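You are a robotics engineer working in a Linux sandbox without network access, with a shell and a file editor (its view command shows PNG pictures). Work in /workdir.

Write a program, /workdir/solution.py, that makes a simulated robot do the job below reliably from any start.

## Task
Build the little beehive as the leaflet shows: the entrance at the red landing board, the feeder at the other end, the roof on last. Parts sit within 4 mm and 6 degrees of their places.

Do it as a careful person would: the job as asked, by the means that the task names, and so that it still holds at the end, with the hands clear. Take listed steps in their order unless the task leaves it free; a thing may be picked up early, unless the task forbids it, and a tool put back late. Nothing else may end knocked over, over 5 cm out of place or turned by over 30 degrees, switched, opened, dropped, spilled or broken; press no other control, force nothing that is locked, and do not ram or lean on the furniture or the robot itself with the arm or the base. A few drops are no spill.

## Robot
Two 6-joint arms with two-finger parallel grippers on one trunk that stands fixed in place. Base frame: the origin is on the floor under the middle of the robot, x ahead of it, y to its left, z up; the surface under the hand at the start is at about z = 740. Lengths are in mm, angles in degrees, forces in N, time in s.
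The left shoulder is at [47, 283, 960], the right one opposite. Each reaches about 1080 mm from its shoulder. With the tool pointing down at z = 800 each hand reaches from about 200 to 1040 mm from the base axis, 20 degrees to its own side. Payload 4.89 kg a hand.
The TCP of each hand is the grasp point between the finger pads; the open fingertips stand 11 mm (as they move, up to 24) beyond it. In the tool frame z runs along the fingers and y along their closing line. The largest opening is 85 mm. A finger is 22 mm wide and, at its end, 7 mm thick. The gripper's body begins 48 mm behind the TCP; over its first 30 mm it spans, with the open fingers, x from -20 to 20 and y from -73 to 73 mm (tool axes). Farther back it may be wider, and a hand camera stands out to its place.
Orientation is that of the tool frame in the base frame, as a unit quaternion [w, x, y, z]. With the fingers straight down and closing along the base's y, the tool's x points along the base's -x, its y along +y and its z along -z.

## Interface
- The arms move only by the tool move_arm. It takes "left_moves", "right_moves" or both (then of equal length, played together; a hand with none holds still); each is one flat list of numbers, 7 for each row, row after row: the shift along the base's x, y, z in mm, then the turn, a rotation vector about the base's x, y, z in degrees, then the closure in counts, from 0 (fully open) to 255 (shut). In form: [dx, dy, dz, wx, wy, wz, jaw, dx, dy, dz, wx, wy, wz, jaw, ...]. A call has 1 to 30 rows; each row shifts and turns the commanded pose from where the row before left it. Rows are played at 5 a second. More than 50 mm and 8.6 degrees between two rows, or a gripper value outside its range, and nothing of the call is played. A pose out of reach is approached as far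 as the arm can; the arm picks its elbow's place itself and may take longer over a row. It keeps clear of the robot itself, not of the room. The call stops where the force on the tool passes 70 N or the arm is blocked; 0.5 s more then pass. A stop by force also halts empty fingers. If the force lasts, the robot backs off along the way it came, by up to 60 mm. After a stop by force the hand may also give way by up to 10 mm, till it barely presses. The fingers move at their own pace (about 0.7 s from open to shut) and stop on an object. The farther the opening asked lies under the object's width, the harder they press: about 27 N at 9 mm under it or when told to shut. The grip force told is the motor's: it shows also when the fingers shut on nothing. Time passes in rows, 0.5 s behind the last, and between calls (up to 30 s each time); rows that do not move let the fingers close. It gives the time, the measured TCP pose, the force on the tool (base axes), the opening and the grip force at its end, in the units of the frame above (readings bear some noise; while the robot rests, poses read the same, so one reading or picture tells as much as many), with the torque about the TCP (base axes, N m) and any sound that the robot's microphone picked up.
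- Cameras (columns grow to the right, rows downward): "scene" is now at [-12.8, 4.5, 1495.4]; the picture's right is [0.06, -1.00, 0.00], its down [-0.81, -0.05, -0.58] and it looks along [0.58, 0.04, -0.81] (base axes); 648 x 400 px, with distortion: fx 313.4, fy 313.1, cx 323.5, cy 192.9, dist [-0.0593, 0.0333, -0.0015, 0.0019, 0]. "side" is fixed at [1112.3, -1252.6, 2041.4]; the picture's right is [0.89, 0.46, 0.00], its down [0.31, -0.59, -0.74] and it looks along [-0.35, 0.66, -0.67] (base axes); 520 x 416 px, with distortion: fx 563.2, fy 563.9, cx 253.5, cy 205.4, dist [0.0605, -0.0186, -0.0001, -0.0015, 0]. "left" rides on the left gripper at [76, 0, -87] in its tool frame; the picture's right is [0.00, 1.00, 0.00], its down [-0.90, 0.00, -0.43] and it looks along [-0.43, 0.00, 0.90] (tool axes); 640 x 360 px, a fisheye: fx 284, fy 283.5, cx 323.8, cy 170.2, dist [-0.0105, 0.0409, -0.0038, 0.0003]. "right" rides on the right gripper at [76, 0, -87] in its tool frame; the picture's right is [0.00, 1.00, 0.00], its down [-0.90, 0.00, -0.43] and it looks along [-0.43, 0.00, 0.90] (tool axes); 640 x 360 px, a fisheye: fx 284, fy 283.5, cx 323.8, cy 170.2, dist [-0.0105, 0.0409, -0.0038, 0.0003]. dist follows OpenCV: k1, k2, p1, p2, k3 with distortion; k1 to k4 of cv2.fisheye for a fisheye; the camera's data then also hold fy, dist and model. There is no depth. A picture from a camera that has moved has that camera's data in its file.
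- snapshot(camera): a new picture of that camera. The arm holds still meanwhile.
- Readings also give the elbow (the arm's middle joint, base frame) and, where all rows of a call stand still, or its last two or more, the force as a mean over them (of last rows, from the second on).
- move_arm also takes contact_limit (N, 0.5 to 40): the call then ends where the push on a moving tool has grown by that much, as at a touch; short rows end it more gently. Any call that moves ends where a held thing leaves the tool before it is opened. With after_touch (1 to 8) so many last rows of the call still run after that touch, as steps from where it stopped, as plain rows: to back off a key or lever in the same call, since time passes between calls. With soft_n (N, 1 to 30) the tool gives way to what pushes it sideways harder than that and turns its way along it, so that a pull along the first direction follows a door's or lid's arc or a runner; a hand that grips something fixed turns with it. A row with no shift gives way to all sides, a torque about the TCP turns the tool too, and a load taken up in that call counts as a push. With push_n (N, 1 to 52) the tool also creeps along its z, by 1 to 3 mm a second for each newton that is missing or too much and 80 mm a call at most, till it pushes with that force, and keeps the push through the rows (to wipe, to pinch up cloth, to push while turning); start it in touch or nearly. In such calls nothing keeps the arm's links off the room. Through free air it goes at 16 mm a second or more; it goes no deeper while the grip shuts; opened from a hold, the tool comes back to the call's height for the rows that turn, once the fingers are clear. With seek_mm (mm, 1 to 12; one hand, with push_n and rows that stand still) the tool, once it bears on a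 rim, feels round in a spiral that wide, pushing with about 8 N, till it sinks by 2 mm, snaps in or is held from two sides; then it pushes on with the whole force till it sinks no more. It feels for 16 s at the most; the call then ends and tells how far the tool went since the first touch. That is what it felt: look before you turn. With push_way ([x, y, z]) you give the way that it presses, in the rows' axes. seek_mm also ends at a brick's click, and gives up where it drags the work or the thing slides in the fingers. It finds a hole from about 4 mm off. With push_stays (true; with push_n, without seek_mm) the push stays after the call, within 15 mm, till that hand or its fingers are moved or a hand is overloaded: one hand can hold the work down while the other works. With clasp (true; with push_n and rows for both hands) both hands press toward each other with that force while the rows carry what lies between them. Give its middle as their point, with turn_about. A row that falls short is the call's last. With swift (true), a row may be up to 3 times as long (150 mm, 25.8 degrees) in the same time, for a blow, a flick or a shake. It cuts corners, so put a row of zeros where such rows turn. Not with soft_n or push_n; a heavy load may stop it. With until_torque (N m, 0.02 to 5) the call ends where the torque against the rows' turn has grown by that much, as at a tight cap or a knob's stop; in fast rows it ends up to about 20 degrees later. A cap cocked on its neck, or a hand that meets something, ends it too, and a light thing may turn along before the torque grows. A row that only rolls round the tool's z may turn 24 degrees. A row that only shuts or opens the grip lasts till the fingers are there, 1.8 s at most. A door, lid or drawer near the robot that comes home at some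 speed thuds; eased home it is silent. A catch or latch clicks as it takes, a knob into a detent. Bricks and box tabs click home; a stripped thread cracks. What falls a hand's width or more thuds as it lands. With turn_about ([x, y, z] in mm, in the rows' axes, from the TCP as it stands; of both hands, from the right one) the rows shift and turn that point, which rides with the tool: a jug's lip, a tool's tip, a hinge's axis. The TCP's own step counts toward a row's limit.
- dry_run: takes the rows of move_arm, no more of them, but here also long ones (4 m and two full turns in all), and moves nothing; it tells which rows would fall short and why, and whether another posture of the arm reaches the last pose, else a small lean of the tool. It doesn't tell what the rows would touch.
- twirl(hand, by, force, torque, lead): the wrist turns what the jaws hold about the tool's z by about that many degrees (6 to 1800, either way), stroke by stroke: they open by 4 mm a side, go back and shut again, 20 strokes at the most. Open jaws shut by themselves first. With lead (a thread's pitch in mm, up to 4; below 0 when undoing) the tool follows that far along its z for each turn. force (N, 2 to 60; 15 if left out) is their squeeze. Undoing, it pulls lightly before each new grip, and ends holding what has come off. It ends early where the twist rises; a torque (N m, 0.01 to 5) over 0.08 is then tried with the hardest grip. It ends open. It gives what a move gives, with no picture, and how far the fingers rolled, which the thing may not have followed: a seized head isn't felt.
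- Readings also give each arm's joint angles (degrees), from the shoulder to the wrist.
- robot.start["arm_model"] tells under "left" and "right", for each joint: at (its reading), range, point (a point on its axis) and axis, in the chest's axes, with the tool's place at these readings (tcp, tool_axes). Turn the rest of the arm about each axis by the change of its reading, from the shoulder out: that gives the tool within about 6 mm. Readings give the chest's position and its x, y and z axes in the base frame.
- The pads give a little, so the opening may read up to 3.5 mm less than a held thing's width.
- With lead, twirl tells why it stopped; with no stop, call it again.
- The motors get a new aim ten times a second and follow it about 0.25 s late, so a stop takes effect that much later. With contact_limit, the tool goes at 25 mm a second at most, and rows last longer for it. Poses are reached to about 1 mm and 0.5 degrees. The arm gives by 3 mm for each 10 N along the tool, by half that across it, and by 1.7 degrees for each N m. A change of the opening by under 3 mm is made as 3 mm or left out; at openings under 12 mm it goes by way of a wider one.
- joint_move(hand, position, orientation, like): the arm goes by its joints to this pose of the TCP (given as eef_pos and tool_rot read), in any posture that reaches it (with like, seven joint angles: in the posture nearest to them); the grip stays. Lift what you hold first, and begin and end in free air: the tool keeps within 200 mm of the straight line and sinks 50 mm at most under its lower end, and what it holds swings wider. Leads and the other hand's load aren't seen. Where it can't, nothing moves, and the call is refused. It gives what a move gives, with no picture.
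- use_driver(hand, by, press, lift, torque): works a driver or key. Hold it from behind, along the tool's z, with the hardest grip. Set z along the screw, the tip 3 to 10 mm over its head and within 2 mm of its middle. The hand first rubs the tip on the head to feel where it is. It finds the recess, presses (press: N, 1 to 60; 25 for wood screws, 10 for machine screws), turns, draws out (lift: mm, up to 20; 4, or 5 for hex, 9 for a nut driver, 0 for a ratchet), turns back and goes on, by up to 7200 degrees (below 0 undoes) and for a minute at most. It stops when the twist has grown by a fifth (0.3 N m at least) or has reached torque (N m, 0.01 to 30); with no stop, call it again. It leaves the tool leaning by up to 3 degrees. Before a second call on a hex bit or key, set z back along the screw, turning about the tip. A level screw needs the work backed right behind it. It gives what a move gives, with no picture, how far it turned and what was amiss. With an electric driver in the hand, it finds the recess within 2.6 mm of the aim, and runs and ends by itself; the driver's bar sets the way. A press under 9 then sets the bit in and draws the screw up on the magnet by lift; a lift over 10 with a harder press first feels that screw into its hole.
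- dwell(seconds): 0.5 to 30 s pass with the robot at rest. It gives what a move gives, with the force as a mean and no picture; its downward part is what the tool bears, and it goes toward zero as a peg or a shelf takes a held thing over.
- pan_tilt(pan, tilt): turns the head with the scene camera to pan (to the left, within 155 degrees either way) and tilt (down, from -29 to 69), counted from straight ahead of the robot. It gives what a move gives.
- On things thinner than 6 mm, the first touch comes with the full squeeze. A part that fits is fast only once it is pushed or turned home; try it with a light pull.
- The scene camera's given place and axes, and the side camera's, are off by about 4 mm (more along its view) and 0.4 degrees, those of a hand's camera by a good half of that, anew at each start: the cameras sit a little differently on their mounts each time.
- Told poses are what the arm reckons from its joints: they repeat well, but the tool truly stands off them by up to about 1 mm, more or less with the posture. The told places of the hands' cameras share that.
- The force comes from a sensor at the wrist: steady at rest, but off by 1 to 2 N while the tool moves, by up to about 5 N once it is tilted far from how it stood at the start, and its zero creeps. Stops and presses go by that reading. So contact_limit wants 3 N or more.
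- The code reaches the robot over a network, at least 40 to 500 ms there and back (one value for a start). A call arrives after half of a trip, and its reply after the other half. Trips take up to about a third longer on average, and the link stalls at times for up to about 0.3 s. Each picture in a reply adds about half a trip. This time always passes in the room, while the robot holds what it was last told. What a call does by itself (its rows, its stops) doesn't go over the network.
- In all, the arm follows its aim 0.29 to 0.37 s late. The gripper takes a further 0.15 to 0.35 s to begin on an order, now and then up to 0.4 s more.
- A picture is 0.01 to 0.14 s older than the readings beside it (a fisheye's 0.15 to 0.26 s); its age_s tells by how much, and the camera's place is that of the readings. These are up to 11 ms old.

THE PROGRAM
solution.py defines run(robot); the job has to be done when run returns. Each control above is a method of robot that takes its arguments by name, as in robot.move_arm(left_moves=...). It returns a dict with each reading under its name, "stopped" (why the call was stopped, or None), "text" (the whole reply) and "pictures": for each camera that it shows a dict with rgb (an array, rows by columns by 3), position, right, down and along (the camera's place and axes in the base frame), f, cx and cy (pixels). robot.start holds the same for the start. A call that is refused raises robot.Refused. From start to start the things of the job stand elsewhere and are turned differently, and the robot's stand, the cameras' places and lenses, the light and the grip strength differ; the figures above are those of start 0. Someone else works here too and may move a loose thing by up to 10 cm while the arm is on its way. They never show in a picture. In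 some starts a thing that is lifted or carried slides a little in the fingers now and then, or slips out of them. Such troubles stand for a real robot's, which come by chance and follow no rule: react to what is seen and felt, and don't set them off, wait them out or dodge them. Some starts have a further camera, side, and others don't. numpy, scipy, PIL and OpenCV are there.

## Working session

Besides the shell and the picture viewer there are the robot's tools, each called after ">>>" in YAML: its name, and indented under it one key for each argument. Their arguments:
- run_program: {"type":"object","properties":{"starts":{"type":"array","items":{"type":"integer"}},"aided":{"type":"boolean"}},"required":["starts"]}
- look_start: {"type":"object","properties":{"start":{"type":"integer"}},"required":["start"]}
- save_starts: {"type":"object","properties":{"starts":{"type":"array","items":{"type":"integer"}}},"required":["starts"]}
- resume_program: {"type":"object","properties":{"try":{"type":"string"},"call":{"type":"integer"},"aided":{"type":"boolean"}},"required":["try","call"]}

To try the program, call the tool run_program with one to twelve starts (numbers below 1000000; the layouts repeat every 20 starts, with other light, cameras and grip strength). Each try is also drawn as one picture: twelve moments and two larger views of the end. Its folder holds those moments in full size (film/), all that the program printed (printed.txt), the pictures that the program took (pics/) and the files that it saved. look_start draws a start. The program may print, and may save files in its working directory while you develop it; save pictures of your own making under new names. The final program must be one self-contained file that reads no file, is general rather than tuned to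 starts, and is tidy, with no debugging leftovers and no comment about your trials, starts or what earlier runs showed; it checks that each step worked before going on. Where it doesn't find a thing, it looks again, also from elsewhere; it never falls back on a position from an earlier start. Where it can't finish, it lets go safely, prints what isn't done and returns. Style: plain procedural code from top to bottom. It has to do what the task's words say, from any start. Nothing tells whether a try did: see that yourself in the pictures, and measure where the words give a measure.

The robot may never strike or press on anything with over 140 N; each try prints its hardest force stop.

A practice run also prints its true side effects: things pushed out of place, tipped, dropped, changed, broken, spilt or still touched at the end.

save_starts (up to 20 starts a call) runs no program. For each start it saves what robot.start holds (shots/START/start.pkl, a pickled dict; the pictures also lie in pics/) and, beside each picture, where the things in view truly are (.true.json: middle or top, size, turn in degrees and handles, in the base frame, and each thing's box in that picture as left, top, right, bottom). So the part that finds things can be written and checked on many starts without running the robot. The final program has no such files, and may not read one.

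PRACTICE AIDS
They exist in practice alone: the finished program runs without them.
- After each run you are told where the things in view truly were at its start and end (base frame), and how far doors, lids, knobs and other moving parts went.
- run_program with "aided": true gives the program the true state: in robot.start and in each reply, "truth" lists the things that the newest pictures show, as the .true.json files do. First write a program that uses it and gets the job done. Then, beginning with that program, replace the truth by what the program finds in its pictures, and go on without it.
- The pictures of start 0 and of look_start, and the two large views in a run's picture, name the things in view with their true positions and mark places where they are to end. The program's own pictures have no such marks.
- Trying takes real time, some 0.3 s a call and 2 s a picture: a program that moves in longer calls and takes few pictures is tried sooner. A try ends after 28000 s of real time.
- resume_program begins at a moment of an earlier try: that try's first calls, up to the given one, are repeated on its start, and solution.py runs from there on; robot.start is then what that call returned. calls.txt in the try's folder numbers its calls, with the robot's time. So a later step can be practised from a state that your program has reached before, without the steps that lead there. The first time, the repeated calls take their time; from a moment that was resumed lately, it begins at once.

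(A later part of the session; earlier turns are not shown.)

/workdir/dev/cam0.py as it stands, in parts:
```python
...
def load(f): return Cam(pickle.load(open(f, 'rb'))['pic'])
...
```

```bash
cd /workdir; cat src/30_camera.py src/40_fit.py; cat dev/lib.py dev/base0.py
```

```text
# ---------------------------------------------------------------- cameras

CAMERA_ON_TOOL = shift(75.7, 0, -87) @ turn(z=90) @ turn(x=-25.5)
MOUNT = {"left": np.eye(4), "right": np.eye(4), "scene": np.eye(4)}  # corrections of the told camera poses


def make_view(camera, picture, tcp=None, opening=85.0):
    """A picture made ready for measuring. A hand camera is placed by its tool, whose position is tcp."""
    axes = np.array([picture["right"], picture["down"], picture["along"]], float).T
    told, tool = shift(*picture["position"]), None
    told[:3, :3] = Rotation.from_matrix(axes).as_matrix()
    if tcp is not None:
        tool = told @ inv(CAMERA_ON_TOOL)
        tool[:3, 3] = tcp
        told = tool @ CAMERA_ON_TOOL
    rgb = cv2.GaussianBlur(picture["rgb"].astype(np.float32) / 255, (0, 0), 0.7)
    return {"camera": camera, "told": told, "tool": tool, "opening": opening, "rgb": rgb,
            "lab": cv2.cvtColor(rgb, cv2.COLOR_RGB2Lab) * np.float32([1, 1.3, 1.3]),
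            "focal": vec(picture["f"], picture.get("fy", picture["f"])),
            "centre": vec(picture["cx"], picture["cy"]),
            "dist": vec(*picture["dist"]), "fisheye": picture["model"] == "fisheye"}


def eye_of(view):
    return view["told"] @ MOUNT[view["camera"]]


def to_pixels(view, points):
    """The pixels of points given in the camera's own frame."""
    k = view["dist"]
    if view["fisheye"]:
        radius = np.hypot(points[..., 0], points[..., 1]) + 1e-9
        angle = np.arctan2(radius, points[..., 2])
        a2 = np.minimum(angle, 1.5) ** 2
        flat = points[..., :2] * (angle * (1 + a2 * (k[0] + a2 * (k[1] + a2 * (k[2] + a2 * k[3])))) / radius)[..., None]
    else:
        x, y = (points[..., i] / np.maximum(points[..., 2], 1.0) for i in (0, 1))
        r2 = np.minimum(x * x + y * y, 3.0)
        radial = 1 + r2 * (k[0] + r2 * (k[1] + r2 * k[4]))
        flat = np.stack([x * radial + 2 * k[2] * x * y + k[3] * (r2 + 2 * x * x),
                         y * radial + 2 * k[3] * x * y + k[2] * (r2 + 2 * y * y)], -1)
    return flat * view["focal"] + view["centre"]


def project(view, points):
    return to_pixels(view, apply(inv(eye_of(view)), points))


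def in_picture(view, pixels, margin=4):
    size = vec(*view["rgb"].shape[1::-1])
    inside = ((pixels > margin) & (pixels < size - 1 - margin)).all(-1)
    if view["fisheye"]:
        inside &= np.linalg.norm(pixels - view["centre"], axis=-1) < 1.06 * view["focal"][0]
    return inside


def sample(image, pixels):
    maps = pixels.astype(np.float32)
    return cv2.remap(image, maps[..., 0], maps[..., 1], cv2.INTER_LINEAR, borderMode=cv2.BORDER_REPLICATE)


# ---------------------------------------------------------------- fitting models to the edges in pictures
# A thing is a dict with its kind, its model and its pose; while "hand" is set, the pose is in that tool's frame.

def make_thing(kind, pose):
    return {"kind": kind, "model": MODELS[kind], "pose": pose, "hand": None}


def pose_in(view, thing):
    return view["tool"] @ thing["pose"] if thing["hand"] else thing["pose"]


def hidden(view, points, things):
    """Which points the things or the hand's own fingers hide in this view."""
    eye = eye_of(view)[:3, 3]
    solids = [(pose_in(view, t), t["model"]["boxes"]) for t in things if t["hand"] in (None, view["camera"])]
    if view["tool"] is not None:
        fingers = np.array(finger_boxes(view["opening"]) + HAND_BODY[:2], float)
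        solids.append((view["tool"], fingers + vec(-0.7, 0.7)))
    covered = np.zeros(len(points), bool)
    for pose, boxes in solids:
        back = inv(pose)
        covered[~covered] = blocked(boxes, apply(back, eye), apply(back, points[~covered]))
    return covered


def edge_profiles(view, thing, others, reach):
    """The thing's visible edge samples, with the picture's edge strength across each of them."""
    pose, edges = pose_in(view, thing), thing["model"]["edges"]
    points = apply(pose, edges[:, :3])
    pixels = project(view, points)
    along = project(view, points + edges[:, 3:] @ pose[:3, :3].T) - pixels
    scale = view["focal"][0] / np.linalg.norm(points - eye_of(view)[:3, 3], axis=1)
    keep = in_picture(view, pixels) & (np.linalg.norm(along, axis=1) > 0.25 * scale)
    keep[keep] = ~hidden(view, points[keep], [thing] + [t for t in others if t is not thing])
    if keep.sum() < 3:
        return None
    pixels, along = pixels[keep], along[keep] / np.linalg.norm(along[keep], axis=1, keepdims=True)
    normal = along[:, ::-1] * vec(-1, 1)
    across = np.arange(-reach - 1, reach + 1.1, 0.5)
    track = pixels[:, None] + across[None, :, None] * normal[:, None]
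    colours = sum(sample(view["lab"], track + slip * along[:, None]) for slip in (-1.5, 0, 1.5)) / 3
    strength = np.linalg.norm(colours[:, 2:] - colours[:, :-2], axis=2)
    return {"view": view, "thing": thing, "local": edges[keep, :3], "index": np.flatnonzero(keep), "pixels": pixels,
            "normal": normal, "across": across[1:-1], "strength": strength, "scale": scale[keep]}


def edge_peaks(seen):
    """The sub-pixel places and the weights of the maxima of edge strength."""
    strength = seen["strength"]
    before, middle, after = strength[:, :-2], strength[:, 1:-1], strength[:, 2:]
    is_peak = (middle > before) & (middle >= after)
    bend = np.minimum(before - 2 * middle + after, -1e-6)
    seen["place"] = seen["across"][1:-1] + np.where(is_peak, 0.25 * (before - after) / bend, 0)
    seen["weight"] = is_peak * middle ** 2 / (middle ** 2 + 2.0 ** 2) * middle / (middle + 4)


def edge_offsets(seen, pose, eye):
    pixels = to_pixels(seen["view"], apply(inv(eye) @ pose, seen["local"]))
    return ((pixels - seen["pixels"]) * seen["normal"]).sum(1)


def offset_slopes(seen, of_camera=False):
    """How the edge samples move across their edges for a step of the thing or of the camera."""
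    pose, eye = pose_in(seen["view"], seen["thing"]), eye_of(seen["view"])
    steps = [nudge(0.05 * row) for row in np.eye(6)]
    if of_camera:
        return np.stack([edge_offsets(seen, pose, eye @ s) for s in steps], 1) / 0.05
    return np.stack([edge_offsets(seen, pose @ s, eye) for s in steps], 1) / 0.05


def pull(seen, offsets, width):
    """For each sample, the way to its likeliest edge and the trust in it."""
    miss = seen["place"] - offsets[:, None]
    liking = seen["weight"] * np.exp(-0.5 * (miss / width) ** 2)
    best = liking.argmax(1)[:, None]
    return np.take_along_axis(miss, best, 1)[:, 0], np.take_along_axis(liking, best, 1)[:, 0]


def search_step(seens, spread, rng):
    """The step, within about the spread, that lays the most samples on edges."""
    slopes = np.vstack([offset_slopes(s) for s in seens])
    place, weight = (np.vstack([s[key] for s in seens]) for key in ("place", "weight"))
    chosen = rng.permutation(len(slopes))[:500]
    slopes, place, weight = slopes[chosen], place[chosen], weight[chosen]
    across = seens[0]["across"]
    steps, rows = np.zeros((1, 6)), np.arange(len(slopes))
    for width, size, count in ((2.0, 1.0, 3000), (1.5, 0.3, 1500), (1.0, 0.12, 1000), (0.8, 0.05, 600)):
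        table = (weight[:, None] * np.exp(-0.5 * ((place[:, None] - across[None, :, None]) / width) ** 2)).max(2)
        table[:, [0, -1]] = 0
        steps = np.vstack([steps, steps[rng.integers(len(steps), size=count)] + rng.normal(size=(count, 6)) * spread * size])
        cells = np.clip(np.rint((steps @ slopes.T - across[0]) * 2).astype(int), 0, len(across) - 1)
        score = table[rows, cells].mean(1) - 0.004 * ((steps / spread) ** 2).sum(1)
        steps = steps[np.argsort(-score)[:max(1, count // 60)]]
    return steps[0]


def gather(views, thing, others, reach):
    seens = [s for s in (edge_profiles(view, thing, others, reach) for view in views) if s]
    for seen in seens:
        edge_peaks(seen)
    return seens


def fit(thing, views, spread, others=(), search=True):
    """Moves the thing's pose onto the edges in the views. The spread tells how far off it may be,
    along and about its own axes. Gives the share of its samples that then lie on edges."""
    spread = np.maximum(vec(*spread), 1e-3)
    first = thing["pose"]
    seens = gather(views, thing, others, 4)
    if seens and search:
        slopes = np.vstack([offset_slopes(s) for s in seens])
        reach = int(np.clip(2.5 * np.percentile(np.linalg.norm(slopes * spread, axis=1), 90), 4, 40))
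        thing["pose"] = first @ nudge(search_step(gather(views, thing, others, reach), spread, np.random.default_rng(1)))
    for width in (1.5, 1.0, 0.8):
        seens = gather(views, thing, others, 4)
        if not seens:
            return 0.0
        slopes = [offset_slopes(s) for s in seens]
        step, so_far = np.zeros(6), step_of(inv(first) @ thing["pose"])
        for _ in range(5):
            lhs, rhs = np.diag(spread ** -2), -(so_far + step) / spread ** 2
            for seen, slope in zip(seens, slopes):
                miss, trust = pull(seen, slope @ step, width)
                lhs, rhs = lhs + (slope.T * trust) @ slope, rhs + (slope.T * trust) @ miss
            step = step + np.linalg.solve(lhs, rhs)
        thing["pose"] = thing["pose"] @ nudge(step)
    return float(np.concatenate([pull(s, slope @ step, 0.8)[1] for s, slope in zip(seens, slopes)]).mean())


def calibrate(views, things, others=()):
    """Fits the things' poses and the hand cameras' mounts together."""
    hands = sorted({view["camera"] for view in views})
    spread = np.r_[np.tile([2.5, 2.5, 2.5, 0.3, 0.3, 0.3], len(hands)), np.tile([10, 10, 10, 0.05, 0.05, 5], len(things)),
                   np.tile([0.3, 0.3, 0.3, 0.02, 0.02, 0.02], len(views))]
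    slack = np.zeros((len(views), 6))  # each view's own error
    for width in (3.0, 2.0, 1.5, 1.0, 0.8, 0.8):
        terms = []
        for v, view in enumerate(views):
            for t, thing in enumerate(things):
                for seen in gather([view], thing, list(things) + list(others), 8):
                    slope = np.zeros((len(seen["local"]), len(spread) // 6, 6))
                    slope[:, hands.index(view["camera"])] = slope[:, v - len(views)] = offset_slopes(seen, True)
                    slope[:, len(hands) + t] = offset_slopes(seen)
                    terms.append((seen, slope.reshape(len(slope), -1)))
        so_far = np.r_[np.ravel([step_of(MOUNT[h]) for h in hands]), np.zeros(6 * (len(things) + len(views)))]
        step = np.r_[np.zeros(6 * (len(hands) + len(things))), slack.ravel()]
        for _ in range(5):
            lhs, rhs = np.diag(spread ** -2), -(so_far + step) / spread ** 2
            for seen, slope in terms:
                miss, trust = pull(seen, slope @ step, width)
                lhs, rhs = lhs + (slope.T * trust) @ slope, rhs + (slope.T * trust) @ miss
            step = step + np.linalg.solve(lhs, rhs)
        steps = step.reshape(-1, 6)
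        slack = steps[-len(views):]
        for hand, change in zip(hands, steps):
            MOUNT[hand] = MOUNT[hand] @ nudge(change)
        for thing, change in zip(things, steps[len(hands):]):
            thing["pose"] = thing["pose"] @ nudge(change)
    return slack


import glob, pickle, sys
for _f in sorted(glob.glob('/workdir/src/*.py')):
    exec(compile(open(_f).read(), _f, 'exec'))
def qpose(st, h):
    q = st[h+'_tool_rot']; T = shift(*st[h+'_eef_pos']); T[:3, :3] = Rotation.from_quat([q[1], q[2], q[3], q[0]]).as_matrix(); return T
def loadv(f, h=None):
    d = pickle.load(open(f, 'rb')); st = d['state']
    if h is None: h = min(('left', 'right'), key=lambda h: np.linalg.norm(np.array(st[h+'_eef_pos'])-d['pic']['position']))
    v = make_view(h, d['pic'], st[h+'_eef_pos'], st[h+'_grip_width']); v['raw'] = d['pic']['rgb']; v['name'] = f.split('/')[-1][:-4]; v['state'] = st
    return v
def draw(view, things, others=(), sc=3, crop=True, gamma=0.8):
    raw = view.get('raw', (view['rgb']*255).astype(np.uint8))
    im = cv2.resize((255*(raw[:, :, ::-1]/255.)**gamma).astype(np.uint8), None, fx=sc, fy=sc, interpolation=cv2.INTER_CUBIC)
    allp = []
    for t in things:
        for s in gather([view], t, list(things)+list(others), 4):
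            miss, trust = pull(s, np.zeros(len(s['local'])), 0.8)
            for p, tr in zip(s['pixels'], trust):
                q = (p+.5)*sc-.5; allp.append(q)
                cv2.circle(im, (int(q[0]*16), int(q[1]*16)), 16, (255, 255, 0) if tr > .25 else (255, 0, 255), -1, cv2.LINE_AA, 4)
    if crop and allp:
        a = np.maximum(np.min(allp, 0)-25, 0).astype(int); b = (np.max(allp, 0)+25).astype(int)
        im = im[a[1]:b[1], a[0]:b[0]]
    im = im[::-1, ::-1].copy() if view['fisheye'] else im.copy()
    cv2.putText(im, view.get('name', ''), (3, 14), 0, .5, (0, 255, 255), 1)
    return im
def pack(ims, W=1900):
    rows = [[]]
    for i in ims:
        if i.shape[1] > W: i = i[:, :W-2]
        if sum(k.shape[1]+2 for k in rows[-1])+i.shape[1]+2 > W: rows.append([])
        rows[-1].append(i)
    out = []
    for l in rows:
        if not l: continue
        H = max(i.shape[0] for i in l); r = np.hstack([cv2.copyMakeBorder(i, 0, H-i.shape[0]+2, 0, 2, 0) for i in l]); out.append(r)
    W = max(r.shape[1] for r in out)
    return np.vstack([cv2.copyMakeBorder(r, 0, 0, 0, W-r.shape[1], 0) for r in out])
def ortho(view, pose, ra, rb, sc=4, grid=10, gamma=.7):
    s = np.arange(ra[0], ra[1], 1/sc); t = np.arange(rb[1], rb[0], -1/sc)
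    P = np.stack(np.broadcast_arrays(s[None, :], t[:, None], 0.), -1)
    uv = project(view, apply(pose, P)).astype(np.float32)
    raw = view.get('raw', (view['rgb']*255).astype(np.uint8))
    im = cv2.remap((255*(raw[:, :, ::-1]/255.)**gamma).astype(np.uint8), uv[..., 0], uv[..., 1], cv2.INTER_CUBIC)
    ov = im.copy()
    for v in np.arange(np.ceil(ra[0]/grid)*grid, ra[1], grid):
        x = int(round((v-ra[0])*sc)); cv2.line(ov, (x, 0), (x, im.shape[0]), (255, 255, 0), 1)
    for v in np.arange(np.ceil(rb[0]/grid)*grid, rb[1], grid):
        y = int(round((rb[1]-v)*sc)); cv2.line(ov, (0, y), (im.shape[1], y), (255, 255, 0), 1)
    im = cv2.addWeighted(im, .78, ov, .22, 0)
    lab = grid*max(1, int(np.ceil(36/(grid*sc))))
    for v in np.arange(np.ceil(ra[0]/lab)*lab, ra[1], lab): cv2.putText(im, '%d' % v, (int((v-ra[0])*sc)-8, 10), 0, .35, (0, 255, 255), 1)
    for v in np.arange(np.ceil(rb[0]/lab)*lab, rb[1], lab): cv2.putText(im, '%d' % v, (0, int((rb[1]-v)*sc)+4), 0, .35, (0, 255, 255), 1)
    return im
def fmt(T): return np.round(np.r_[T[:3, 3], Rotation.from_matrix(T[:3, :3]).as_euler('xyz', degrees=True)], 2).tolist()
np.set_printoptions(suppress=True, precision=2, linewidth=170)
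def dimfit(builder, dims, groups, free, its=4, others=()):
    """groups: (views, pose, hand, spread); builder(dims) -> model; fits the dims named in free"""
    things = [dict(kind='x', model=builder(dims), pose=g[1], hand=g[2]) for g in groups]
    for it in range(its):
        m0 = builder(dims); 
        for t in things: t['model'] = m0
        dE = []
        for k in free:
            d = dict(dims); d[k] += 1e-4; e = builder(d)['edges']
            if e.shape != m0['edges'].shape:
                d[k] -= 2e-4; e = builder(d)['edges']; dE.append(-(e[:, :3]-m0['edges'][:, :3])/1e-4)
            else: dE.append((e[:, :3]-m0['edges'][:, :3])/1e-4)
        terms = []; n = len(free)+6*len(things)
        for i, (t, g) in enumerate(zip(things, groups)):
            if it == 0: fit(t, g[0], g[3], list(things)+list(others))
            for s in gather(g[0], t, list(things)+list(others), 6):
                J = np.zeros((len(s['local']), n)); J[:, len(free)+6*i:len(free)+6*i+6] = offset_slopes(s)
                for j, de in enumerate(dE):
                    s2 = dict(s); s2['local'] = s['local']+.05*de[s['index']]
                    J[:, j] = edge_offsets(s2, pose_in(s['view'], t), eye_of(s['view']))/.05
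                terms.append((s, J))
        sp = np.r_[np.full(len(free), 3.), np.ravel([np.maximum(g[3], 1e-3) for g in groups])]; x = np.zeros(n)
        for _ in range(8):
            A, b = np.diag(sp**-2), -x/sp**2
            for s, J in terms:
                miss, tr = pull(s, J@x, [2.5, 1.5, 1, 1, 1, 1, 1, 1][it]); A = A+(J.T*tr)@J; b = b+(J.T*tr)@miss
            x = x+np.linalg.solve(A, b)
        for j, k in enumerate(free): dims[k] += x[j]
        for i, t in enumerate(things): t['pose'] = t['pose']@nudge(x[len(free)+6*i:len(free)+6*i+6])
    sd = np.sqrt(np.diag(np.linalg.inv(A)))*.5
    print({k: '%.2f+-%.2f' % (dims[k], sd[j]) for j, k in enumerate(free)})
    m0 = builder(dims)
    for t in things: t['model'] = m0; print('  pose', fmt(t['pose']))
    return things
import pickle, time
import numpy as np, cv2
from scipy.spatial.transform import Rotation as Rot

DOWN = np.diag([-1.0, 1.0, -1.0])
S = {}
def rz(a): return Rot.from_euler('z', a, degrees=True).as_matrix()
def ry(a): return Rot.from_euler('y', a, degrees=True).as_matrix()
def rx(a): return Rot.from_euler('x', a, degrees=True).as_matrix()
def pose(h):
    r = S['last']; q = r[h+'_tool_rot']
    return np.array(r[h+'_eef_pos'], float), Rot.from_quat([q[1], q[2], q[3], q[0]]).as_matrix()
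def goto(h, p, R=None, jaw=None, step=45, **kw):
    p0, R0 = pose(h)
    if R is None: R = R0
    if jaw is None: jaw = S['jaw'][h]
    S['jaw'][h] = jaw
    d = np.array(p, float) - p0
    w = Rot.from_matrix(R @ R0.T).as_rotvec(degrees=True)
    n = max(1, int(np.ceil(max(np.linalg.norm(d)/step, np.linalg.norm(w)/8))))
    left = n
    while left:
        k = min(left, 30)
        rows = [float(v) for v in list(d/n)+list(w/n)+[jaw]]*k
        r = S['robot'].move_arm(**{h+'_moves': rows}, **kw)
        S['last'] = r
        left -= k
        if r['stopped']:
            print('stopped', r['stopped']); break
    return r
def snap(cam, name):
    r = S['robot'].snapshot(camera=cam)
    pic = r['pictures'][cam]
    pickle.dump(dict(pic=pic, state={k: v for k, v in S['last'].items() if k != 'pictures'}), open(name+'.pkl', 'wb'))
    return pic
def init(robot):
    S['robot'] = robot; S['last'] = robot.start; S['jaw'] = {'left': 0, 'right': 0}
```

View /workdir/start0/pics/000_scene.png

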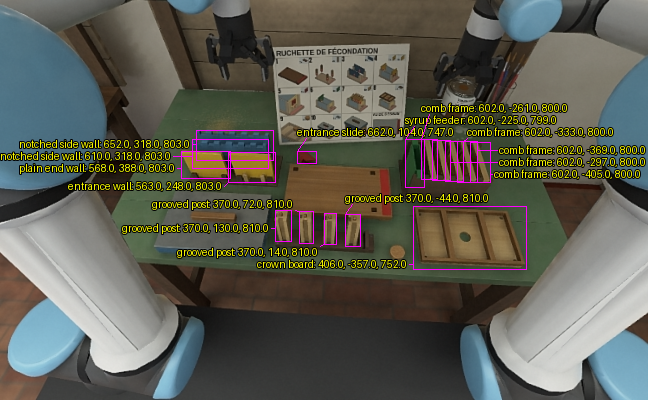

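```bash
cd /workdir; ls v | head -100; ls runs/005_start16 runs/006_start16 runs/004_start5 runs/002_start0 runs/003_start0; cat shots/0/pics/*scene.true.json | head -c 2500; cat dev/mont.py
```

```text
a.png
b.png
c.png
m0.png
m12.png
m16.png
m4.png
m8.png
runs/002_start0:
calls.txt
film
film.png
l0.pkl
l1.pkl
l2.pkl
l3.pkl
l4.pkl
l5.pkl
l6.pkl
l7.pkl
leaf0.pkl
leaf1.pkl
leaf2.pkl
leaf3.pkl
leaf4.pkl
pics
printed.txt
r0.pkl
r1.pkl
r2.pkl
solution.py

runs/003_start0:
calls.txt
cork0.pkl
crown0.pkl
crown1.pkl
ent0.pkl
ent1.pkl
film
film.png
floor0.pkl
floor1.pkl
floor2.pkl
floor3.pkl
floor4.pkl
floor5.pkl
hold0.pkl
hold1.pkl
pics
post0.pkl
post1.pkl
printed.txt
rack0.pkl
rack1.pkl
slide0.pkl
slide1.pkl
solution.py

runs/004_start5:
calls.txt
ent_a.pkl
ent_b.pkl
ent_c.pkl
ent_g.pkl
ent_h.pkl
feeder_a.pkl
feeder_b.pkl
feeder_c.pkl
feeder_g.pkl
feeder_h.pkl
film
film.png
frame_a.pkl
frame_b.pkl
frame_c.pkl
frame_g.pkl
frame_h.pkl
jaw0.pkl
jaw100.pkl
jaw150.pkl
jaw200.pkl
jaw225.pkl
jaw255.pkl
jaw50.pkl
pics
post_a.pkl
post_b.pkl
post_c.pkl
post_g.pkl
post_h.pkl
printed.txt
side_a.pkl
side_b.pkl
side_c.pkl
side_g.pkl
side_h.pkl
solution.py

runs/005_start16:
calleft0.pkl
calleft1.pkl
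calleft2.pkl
calleft3.pkl
calleft4.pkl
calleft5.pkl
calls.txt
calright0.pkl
calright1.pkl
calright2.pkl
calright3.pkl
calright4.pkl
calright5.pkl
crown0.pkl
crown1.pkl
crown2.pkl
film
film.png
fin0.pkl
fin1.pkl
fin2.pkl
fin3.pkl
fin4.pkl
pics
post0.pkl
post1.pkl
post2.pkl
printed.txt
rack0.pkl
rack1.pkl
roof0.pkl
roof1.pkl
roof2.pkl
slide0.pkl
slide1.pkl
slide2.pkl
slide3.pkl
solution.py
wall0.pkl
wall1.pkl
wall2.pkl

runs/006_start16:
calleft0.pkl
calleft1.pkl
calleft10.pkl
calleft11.pkl
calleft12.pkl
calleft13.pkl
calleft2.pkl
calleft3.pkl
calleft4.pkl
calleft5.pkl
calleft6.pkl
calleft7.pkl
calleft8.pkl
calleft9.pkl
calls.txt
calright0.pkl
calright1.pkl
calright10.pkl
calright11.pkl
calright12.pkl
calright13.pkl
calright2.pkl
calright3.pkl
calright4.pkl
calright5.pkl
calright6.pkl
calright7.pkl
calright8.pkl
calright9.pkl
film
film.png
pics
printed.txt
solution.py
{"time_s": 0.0, "things": [{"name": "grooved post", "centre": [370.0, 130.0, 810.0], "size": [28.0, 28.0, 135.0], "yaw": -90.0, "tilt": 0, "foot_top_z": [742.0, 877.0], "box": [275, 210, 291, 241]}, {"name": "grooved post", "centre": [370.0, 72.0, 810.0], "size": [28.0, 28.0, 135.0], "yaw": -90.0, "tilt": 0, "foot_top_z": [742.0, 877.0], "box": [299, 211, 313, 243]}, {"name": "grooved post", "centre": [370.0, 14.0, 810.0], "size": [28.0, 28.0, 135.0], "yaw": -90.0, "tilt": 0, "foot_top_z": [742.0, 877.0], "box": [324, 213, 336, 244]}, {"name": "grooved post", "centre": [370.0, -44.0, 810.0], "size": [28.0, 28.0, 135.0], "yaw": -90.0, "tilt": 0, "foot_top_z": [742.0, 877.0], "box": [345, 214, 360, 246]}, {"name": "notched side wall", "centre": [652.0, 318.0, 803.0], "size": [219.0, 10.0, 110.0], "yaw": -90.0, "tilt": 0, "foot_top_z": [748.0, 858.0], "box": [196, 130, 273, 160]}, {"name": "notched side wall", "centre":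 [610.0, 318.0, 803.0], "size": [219.0, 10.0, 110.0], "yaw": -90.0, "tilt": 0, "foot_top_z": [748.0, 858.0], "box": [192, 139, 268, 168]}, {"name": "plain end wall", "centre": [568.0, 388.0, 803.0], "size": [117.0, 10.0, 110.0], "yaw": -90.0, "tilt": 0, "foot_top_z": [748.0, 858.0], "box": [181, 151, 230, 178]}, {"name": "entrance wall", "centre": [563.0, 248.0, 803.0], "size": [117.0, 20.0, 110.0], "yaw": -90.0, "tilt": 0, "foot_top_z": [748.0, 858.0], "box": [228, 152, 275, 182]}, {"name": "entrance slide", "centre": [662.0, 104.0, 747.0], "size": [50.0, 22.0, 46.0], "yaw": -134.0, "tilt": 56, "foot_top_z": [726.0, 769.0], "box": [297, 151, 316, 163]}, {"name": "syrup feeder", "centre": [602.0, -225.0, 799.0], "size": [24.0, 144.0, 94.0], "yaw": -90.0, "tilt": 0, "foot_top_z": [752.0, 846.0], "box": [405, 139, 424, 187]}, {"name": "comb frame", "centre": [602.0, -261.0, 800.0], "size": [16.0, 144.0, 92.0], "yaw": -90.0, "tilt": 0, "foot_top_z": [754.0, 846.0], "box": [421, 139, 437, 179]}, {"name": "comb frame", "centre": [602.0, -297.0, 800.0], "size": [16.0, 144.0, 92.0], "yaw": -90.0, "tilt": 0, "foot_top_z": [754.0, 846.0], "box": [432, 140, 450, 180]}, {"name": "comb frame", "centre": [602.0, -333.0, 800.0], "size": [16.0, 144.0, 92.0], "yaw": -90.0, "tilt": 0, "foot_top_z": [754.0, 846.0], "box": [445, 141, 463, 181]}, {"name": "comb frame", "centre": [602.0, -369.0, 800.0], "size": [16.0, 144.0, 92.0], "yaw": -90.0, "tilt": 0, "foot_top_z": [754.0, 846.0], "box": [457, 141, 477, 182]}, {"name": "comb frame", "centre": [602.0, -405.0, 8import sys,pickle,cv2,numpy as np
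def load(f):
    if f.endswith('.pkl'):
        d=pickle.load(open(f,'rb')); return d['pic']['rgb'][:,:,::-1].copy()
    return cv2.imread(f)
out=sys.argv[1]; sc=float(sys.argv[2]); cols=int(sys.argv[3]); flip=sys.argv[4]=='f'
ims=[]
for f in sys.argv[5:]:
    im=load(f)
    if flip: im=im[::-1,::-1].copy()
    im=cv2.resize(im,None,fx=sc,fy=sc,interpolation=cv2.INTER_CUBIC if sc>1 else cv2.INTER_AREA)
    cv2.putText(im,f.split('/')[-1][:-4],(5,18),0,0.6,(0,255,255),1)
    ims.append(im)
H=max(i.shape[0] for i in ims);W=max(i.shape[1] for i in ims)
ims=[cv2.copyMakeBorder(i,0,H-i.shape[0],0,W-i.shape[1],0) for i in ims]
while len(ims)%cols: ims.append(np.zeros_like(ims[0]))
cv2.imwrite(out,np.vstack([np.hstack(ims[i:i+cols]) for i in range(0,len(ims),cols)]))
```

```bash
cd /workdir; python - <<'E'
import pickle
d=pickle.load(open('shots/0/start.pkl','rb'))
for k,v in d.items():
    if k=='pictures': print(k,{c:{kk:(vv if kk!='rgb' else vv.shape) for kk,vv in p.items()} for c,p in v.items()})
    else: print(k, str(v)[:1800])
E
```

```text
stopped None
text clock: 0.0
left_eef_pos: [631.5, 233.4, 1067.8]
left_tool_rot: [0.001, 0.001, 1.0, 0.0]
left_wrist_force: [0.0, 0.0, 0.0]
left_ft_torque: [0.0, 0.0, 0.0]
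left_grip_width: 85.2
left_grip_force: 0.1
left_joint angles: [5.2, 13.5, 0.0, 85.9, 99.4, 90.0, 5.1]
left_elbow: [157.7, 404.1, 1373.1]
right_eef_pos: [650.0, -285.6, 1034.6]
right_tool_rot: [0.0, 0.0, 1.0, 0.0]
right_wrist_force: [0.0, 0.0, 0.0]
right_ft_torque: [0.0, 0.0, 0.0]
right_grip_width: 85.2
right_grip_force: 0.2
right_joint angles: [0.0, 14.9, 0.0, 88.9, 103.9, 90.0, 0.1]
right_elbow: [169.0, -412.9, 1370.8]
chest position: [-0.1, -0.0, 960.1]
chest axes: [[1.0, -0.0002, 0.0], [0.0002, 1.0, 0.0], [0.0, 0.0, 1.0]]
head pan, tilt: [3.5, 54.4]
clock 0.0
left_eef_pos [631.5, 233.4, 1067.8]
left_tool_rot [0.001, 0.001, 1.0, 0.0]
left_wrist_force [0.0, 0.0, 0.0]
left_ft_torque [0.0, 0.0, 0.0]
left_grip_width 85.2
left_grip_force 0.1
left_joint angles [5.2, 13.5, 0.0, 85.9, 99.4, 90.0, 5.1]
left_elbow [157.7, 404.1, 1373.1]
right_eef_pos [650.0, -285.6, 1034.6]
right_tool_rot [0.0, 0.0, 1.0, 0.0]
right_wrist_force [0.0, 0.0, 0.0]
right_ft_torque [0.0, 0.0, 0.0]
right_grip_width 85.2
right_grip_force 0.2
right_joint angles [0.0, 14.9, 0.0, 88.9, 103.9, 90.0, 0.1]
right_elbow [169.0, -412.9, 1370.8]
chest position [-0.1, -0.0, 960.1]
chest axes [[1.0, -0.0002, 0.0], [0.0002, 1.0, 0.0], [0.0, 0.0, 1.0]]
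head pan, tilt [3.5, 54.4]
pictures {'scene': {'position': array([ -12.8,    4.5, 1495.4]), 'right': array([ 0.0609, -0.9981,  0.    ]), 'down': array([-0.8118, -0.0495, -0.5818]), 'along': array([ 0.5807,  0.0354, -0.8133]), 'f': 313.4, 'cx': 323.5, 'cy': 192.9, 'fy': 313.1, 'dist': array([-0.0593,  0.0333, -0.0015,  0.0019,  0.    ]), 'model': 'radial', 'age_s': 0.049, 'rgb': (400, 648, 3)}, 'right': {'position': array([ 574. , -286.1, 1121.4]), 'right': array([ 1.e-03,  1.e+00, -2.e-04]), 'down': array([ 9.028e-01, -9.000e-04,  4.301e-01]), 'along': array([ 4.301e-01, -7.000e-04, -9.028e-01]), 'f': 284.0, 'cx': 323.8, 'cy': 170.2, 'fy': 283.5, 'dist': array([-0.0105,  0.0409, -0.0038,  0.0003]), 'model': 'fisheye', 'age_s': 0.17, 'rgb': (360, 640, 3)}, 'left': {'position': array([ 555.9,  234.3, 1154.9]), 'right': array([ 2.8e-03,  1.0e+00, -6.0e-04]), 'down': array([ 0.9024, -0.0023,  0.4308]), 'along': array([ 0.4308, -0.0018, -0.9024]), 'f': 284.0, 'cx': 323.8, 'cy': 170.2, 'fy': 283.5, 'dist': array([-0.0105,  0.0409, -0.0038,  0.0003]), 'model': 'fisheye', 'age_s': 0.245, 'rgb': (360, 640, 3)}, 'side': {'position': array([ 1112.3, -1252.6,  2041.4]), 'right': array([0.8859, 0.464 , 0.    ]), 'down': array([ 0.3098, -0.5915, -0.7445]), 'along': array([-0.3454,  0.6595, -0.6677]), 'f': 563.2, 'cx': 253.5, 'cy': 205.4, 'fy': 563.9, 'dist': array([ 0.0605, -0.0186, -0.0001, -0.0015,  0.    ]), 'model': 'radial', 'age_s': 0.064, 'rgb': (416, 520, 3)}}
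arm_model {'left': {'at': [5.18, 13.45, 0.0, 85.86, 99.38, 89.98, 5.07], 'range': [[-170.0, 170.0], [-95.0, 112.0], [0.0, 0.0], [2.0, 164.0], [-66.0, 273.0], [-170.0, 170.0], [-175.0, 175.0]], 'point': [[60.0, 420.0, 0.0], [47.5, 282.6, 0.0], [47.5, 282.6, 0.0], [157.9, 404.1, 413.3], [543.1, 369.2, 349.9], [531.6, 242.7, 349.9], [631.3, 233.6, 250.0]], 'axis': [[0.0, 0.0, -1.0], [0.0903, 0.9959, 0.0], [0.0, 0.0, 0.0], [0.0903, 0.9959, 0.0], [-0.0903, -0.9959, 0.0], [0.9959, -0.0903, 0.001], [-0.001, 0.0004, 1.0]], 'slides': [False, False, False, False, False, False, False], 'tcp': [631.5, 233.6, 107.9], 'tool_axes': [[-1.0, 0.0019, -0.001], [0.0019, 1.0, -0.0004], [0.001, -0.0004, -1.0]]}, 'right': {'at': [0.05, 14.93, 0.0, 88.94, 103.87, 90.01, 0.08], 'range': [[-170.0, 170.0], [-95.0, 112.0], [0.0, 0.0], [2.0, 164.0], [-66.0, 273.0], [-170.0, 170.0], [-175.0, 175.0]], 'point': [[60.0, -420.0, 0.0], [59.9, -282.0, 0.0], [59.9, -282.0, 0.0], [169.5, -412.9, 410.6], [550.1, -412.6, 316.6], [550.0, -285.6, 316.6], [650.0, -285.5, 216.6]], 'axis': [[0.0, 0.0, 1.0], [-0.0008, 1.0, 0.0], [0.0, 0.0, 0.0], [-0.0008, 1.0, 0.0], [0.0008, -1.0, 0.0], [-1.0, -0.0008, 0.0001], [-0.0001, -0.0002, -1.0]], 'slides': [False, False, False, False, False, False, False], 'tcp': [650.0, -285.6, 74.6], 'tool_axes': [[-1.0, 0.0005, 0.0001], [0.0005, 1.0, -0.0002], [-0.0001, -0.0002, -1.0]]}}
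```

```bash
cd /workdir; python dev/mont.py v/a.png 1 3 f runs/005_start16/{roof0,roof1,roof2,slide0,slide1,slide2,slide3,crown0,rack0,post0,wall0,wall1}.pkl; python dev/mont.py v/b.png 1 3 f runs/004_start5/{post_g,post_h,side_g,side_h,ent_g,ent_h,feeder_g,feeder_h,frame_g,frame_h,ent_a,ent_b}.pkl
```

```text
(no output)
```

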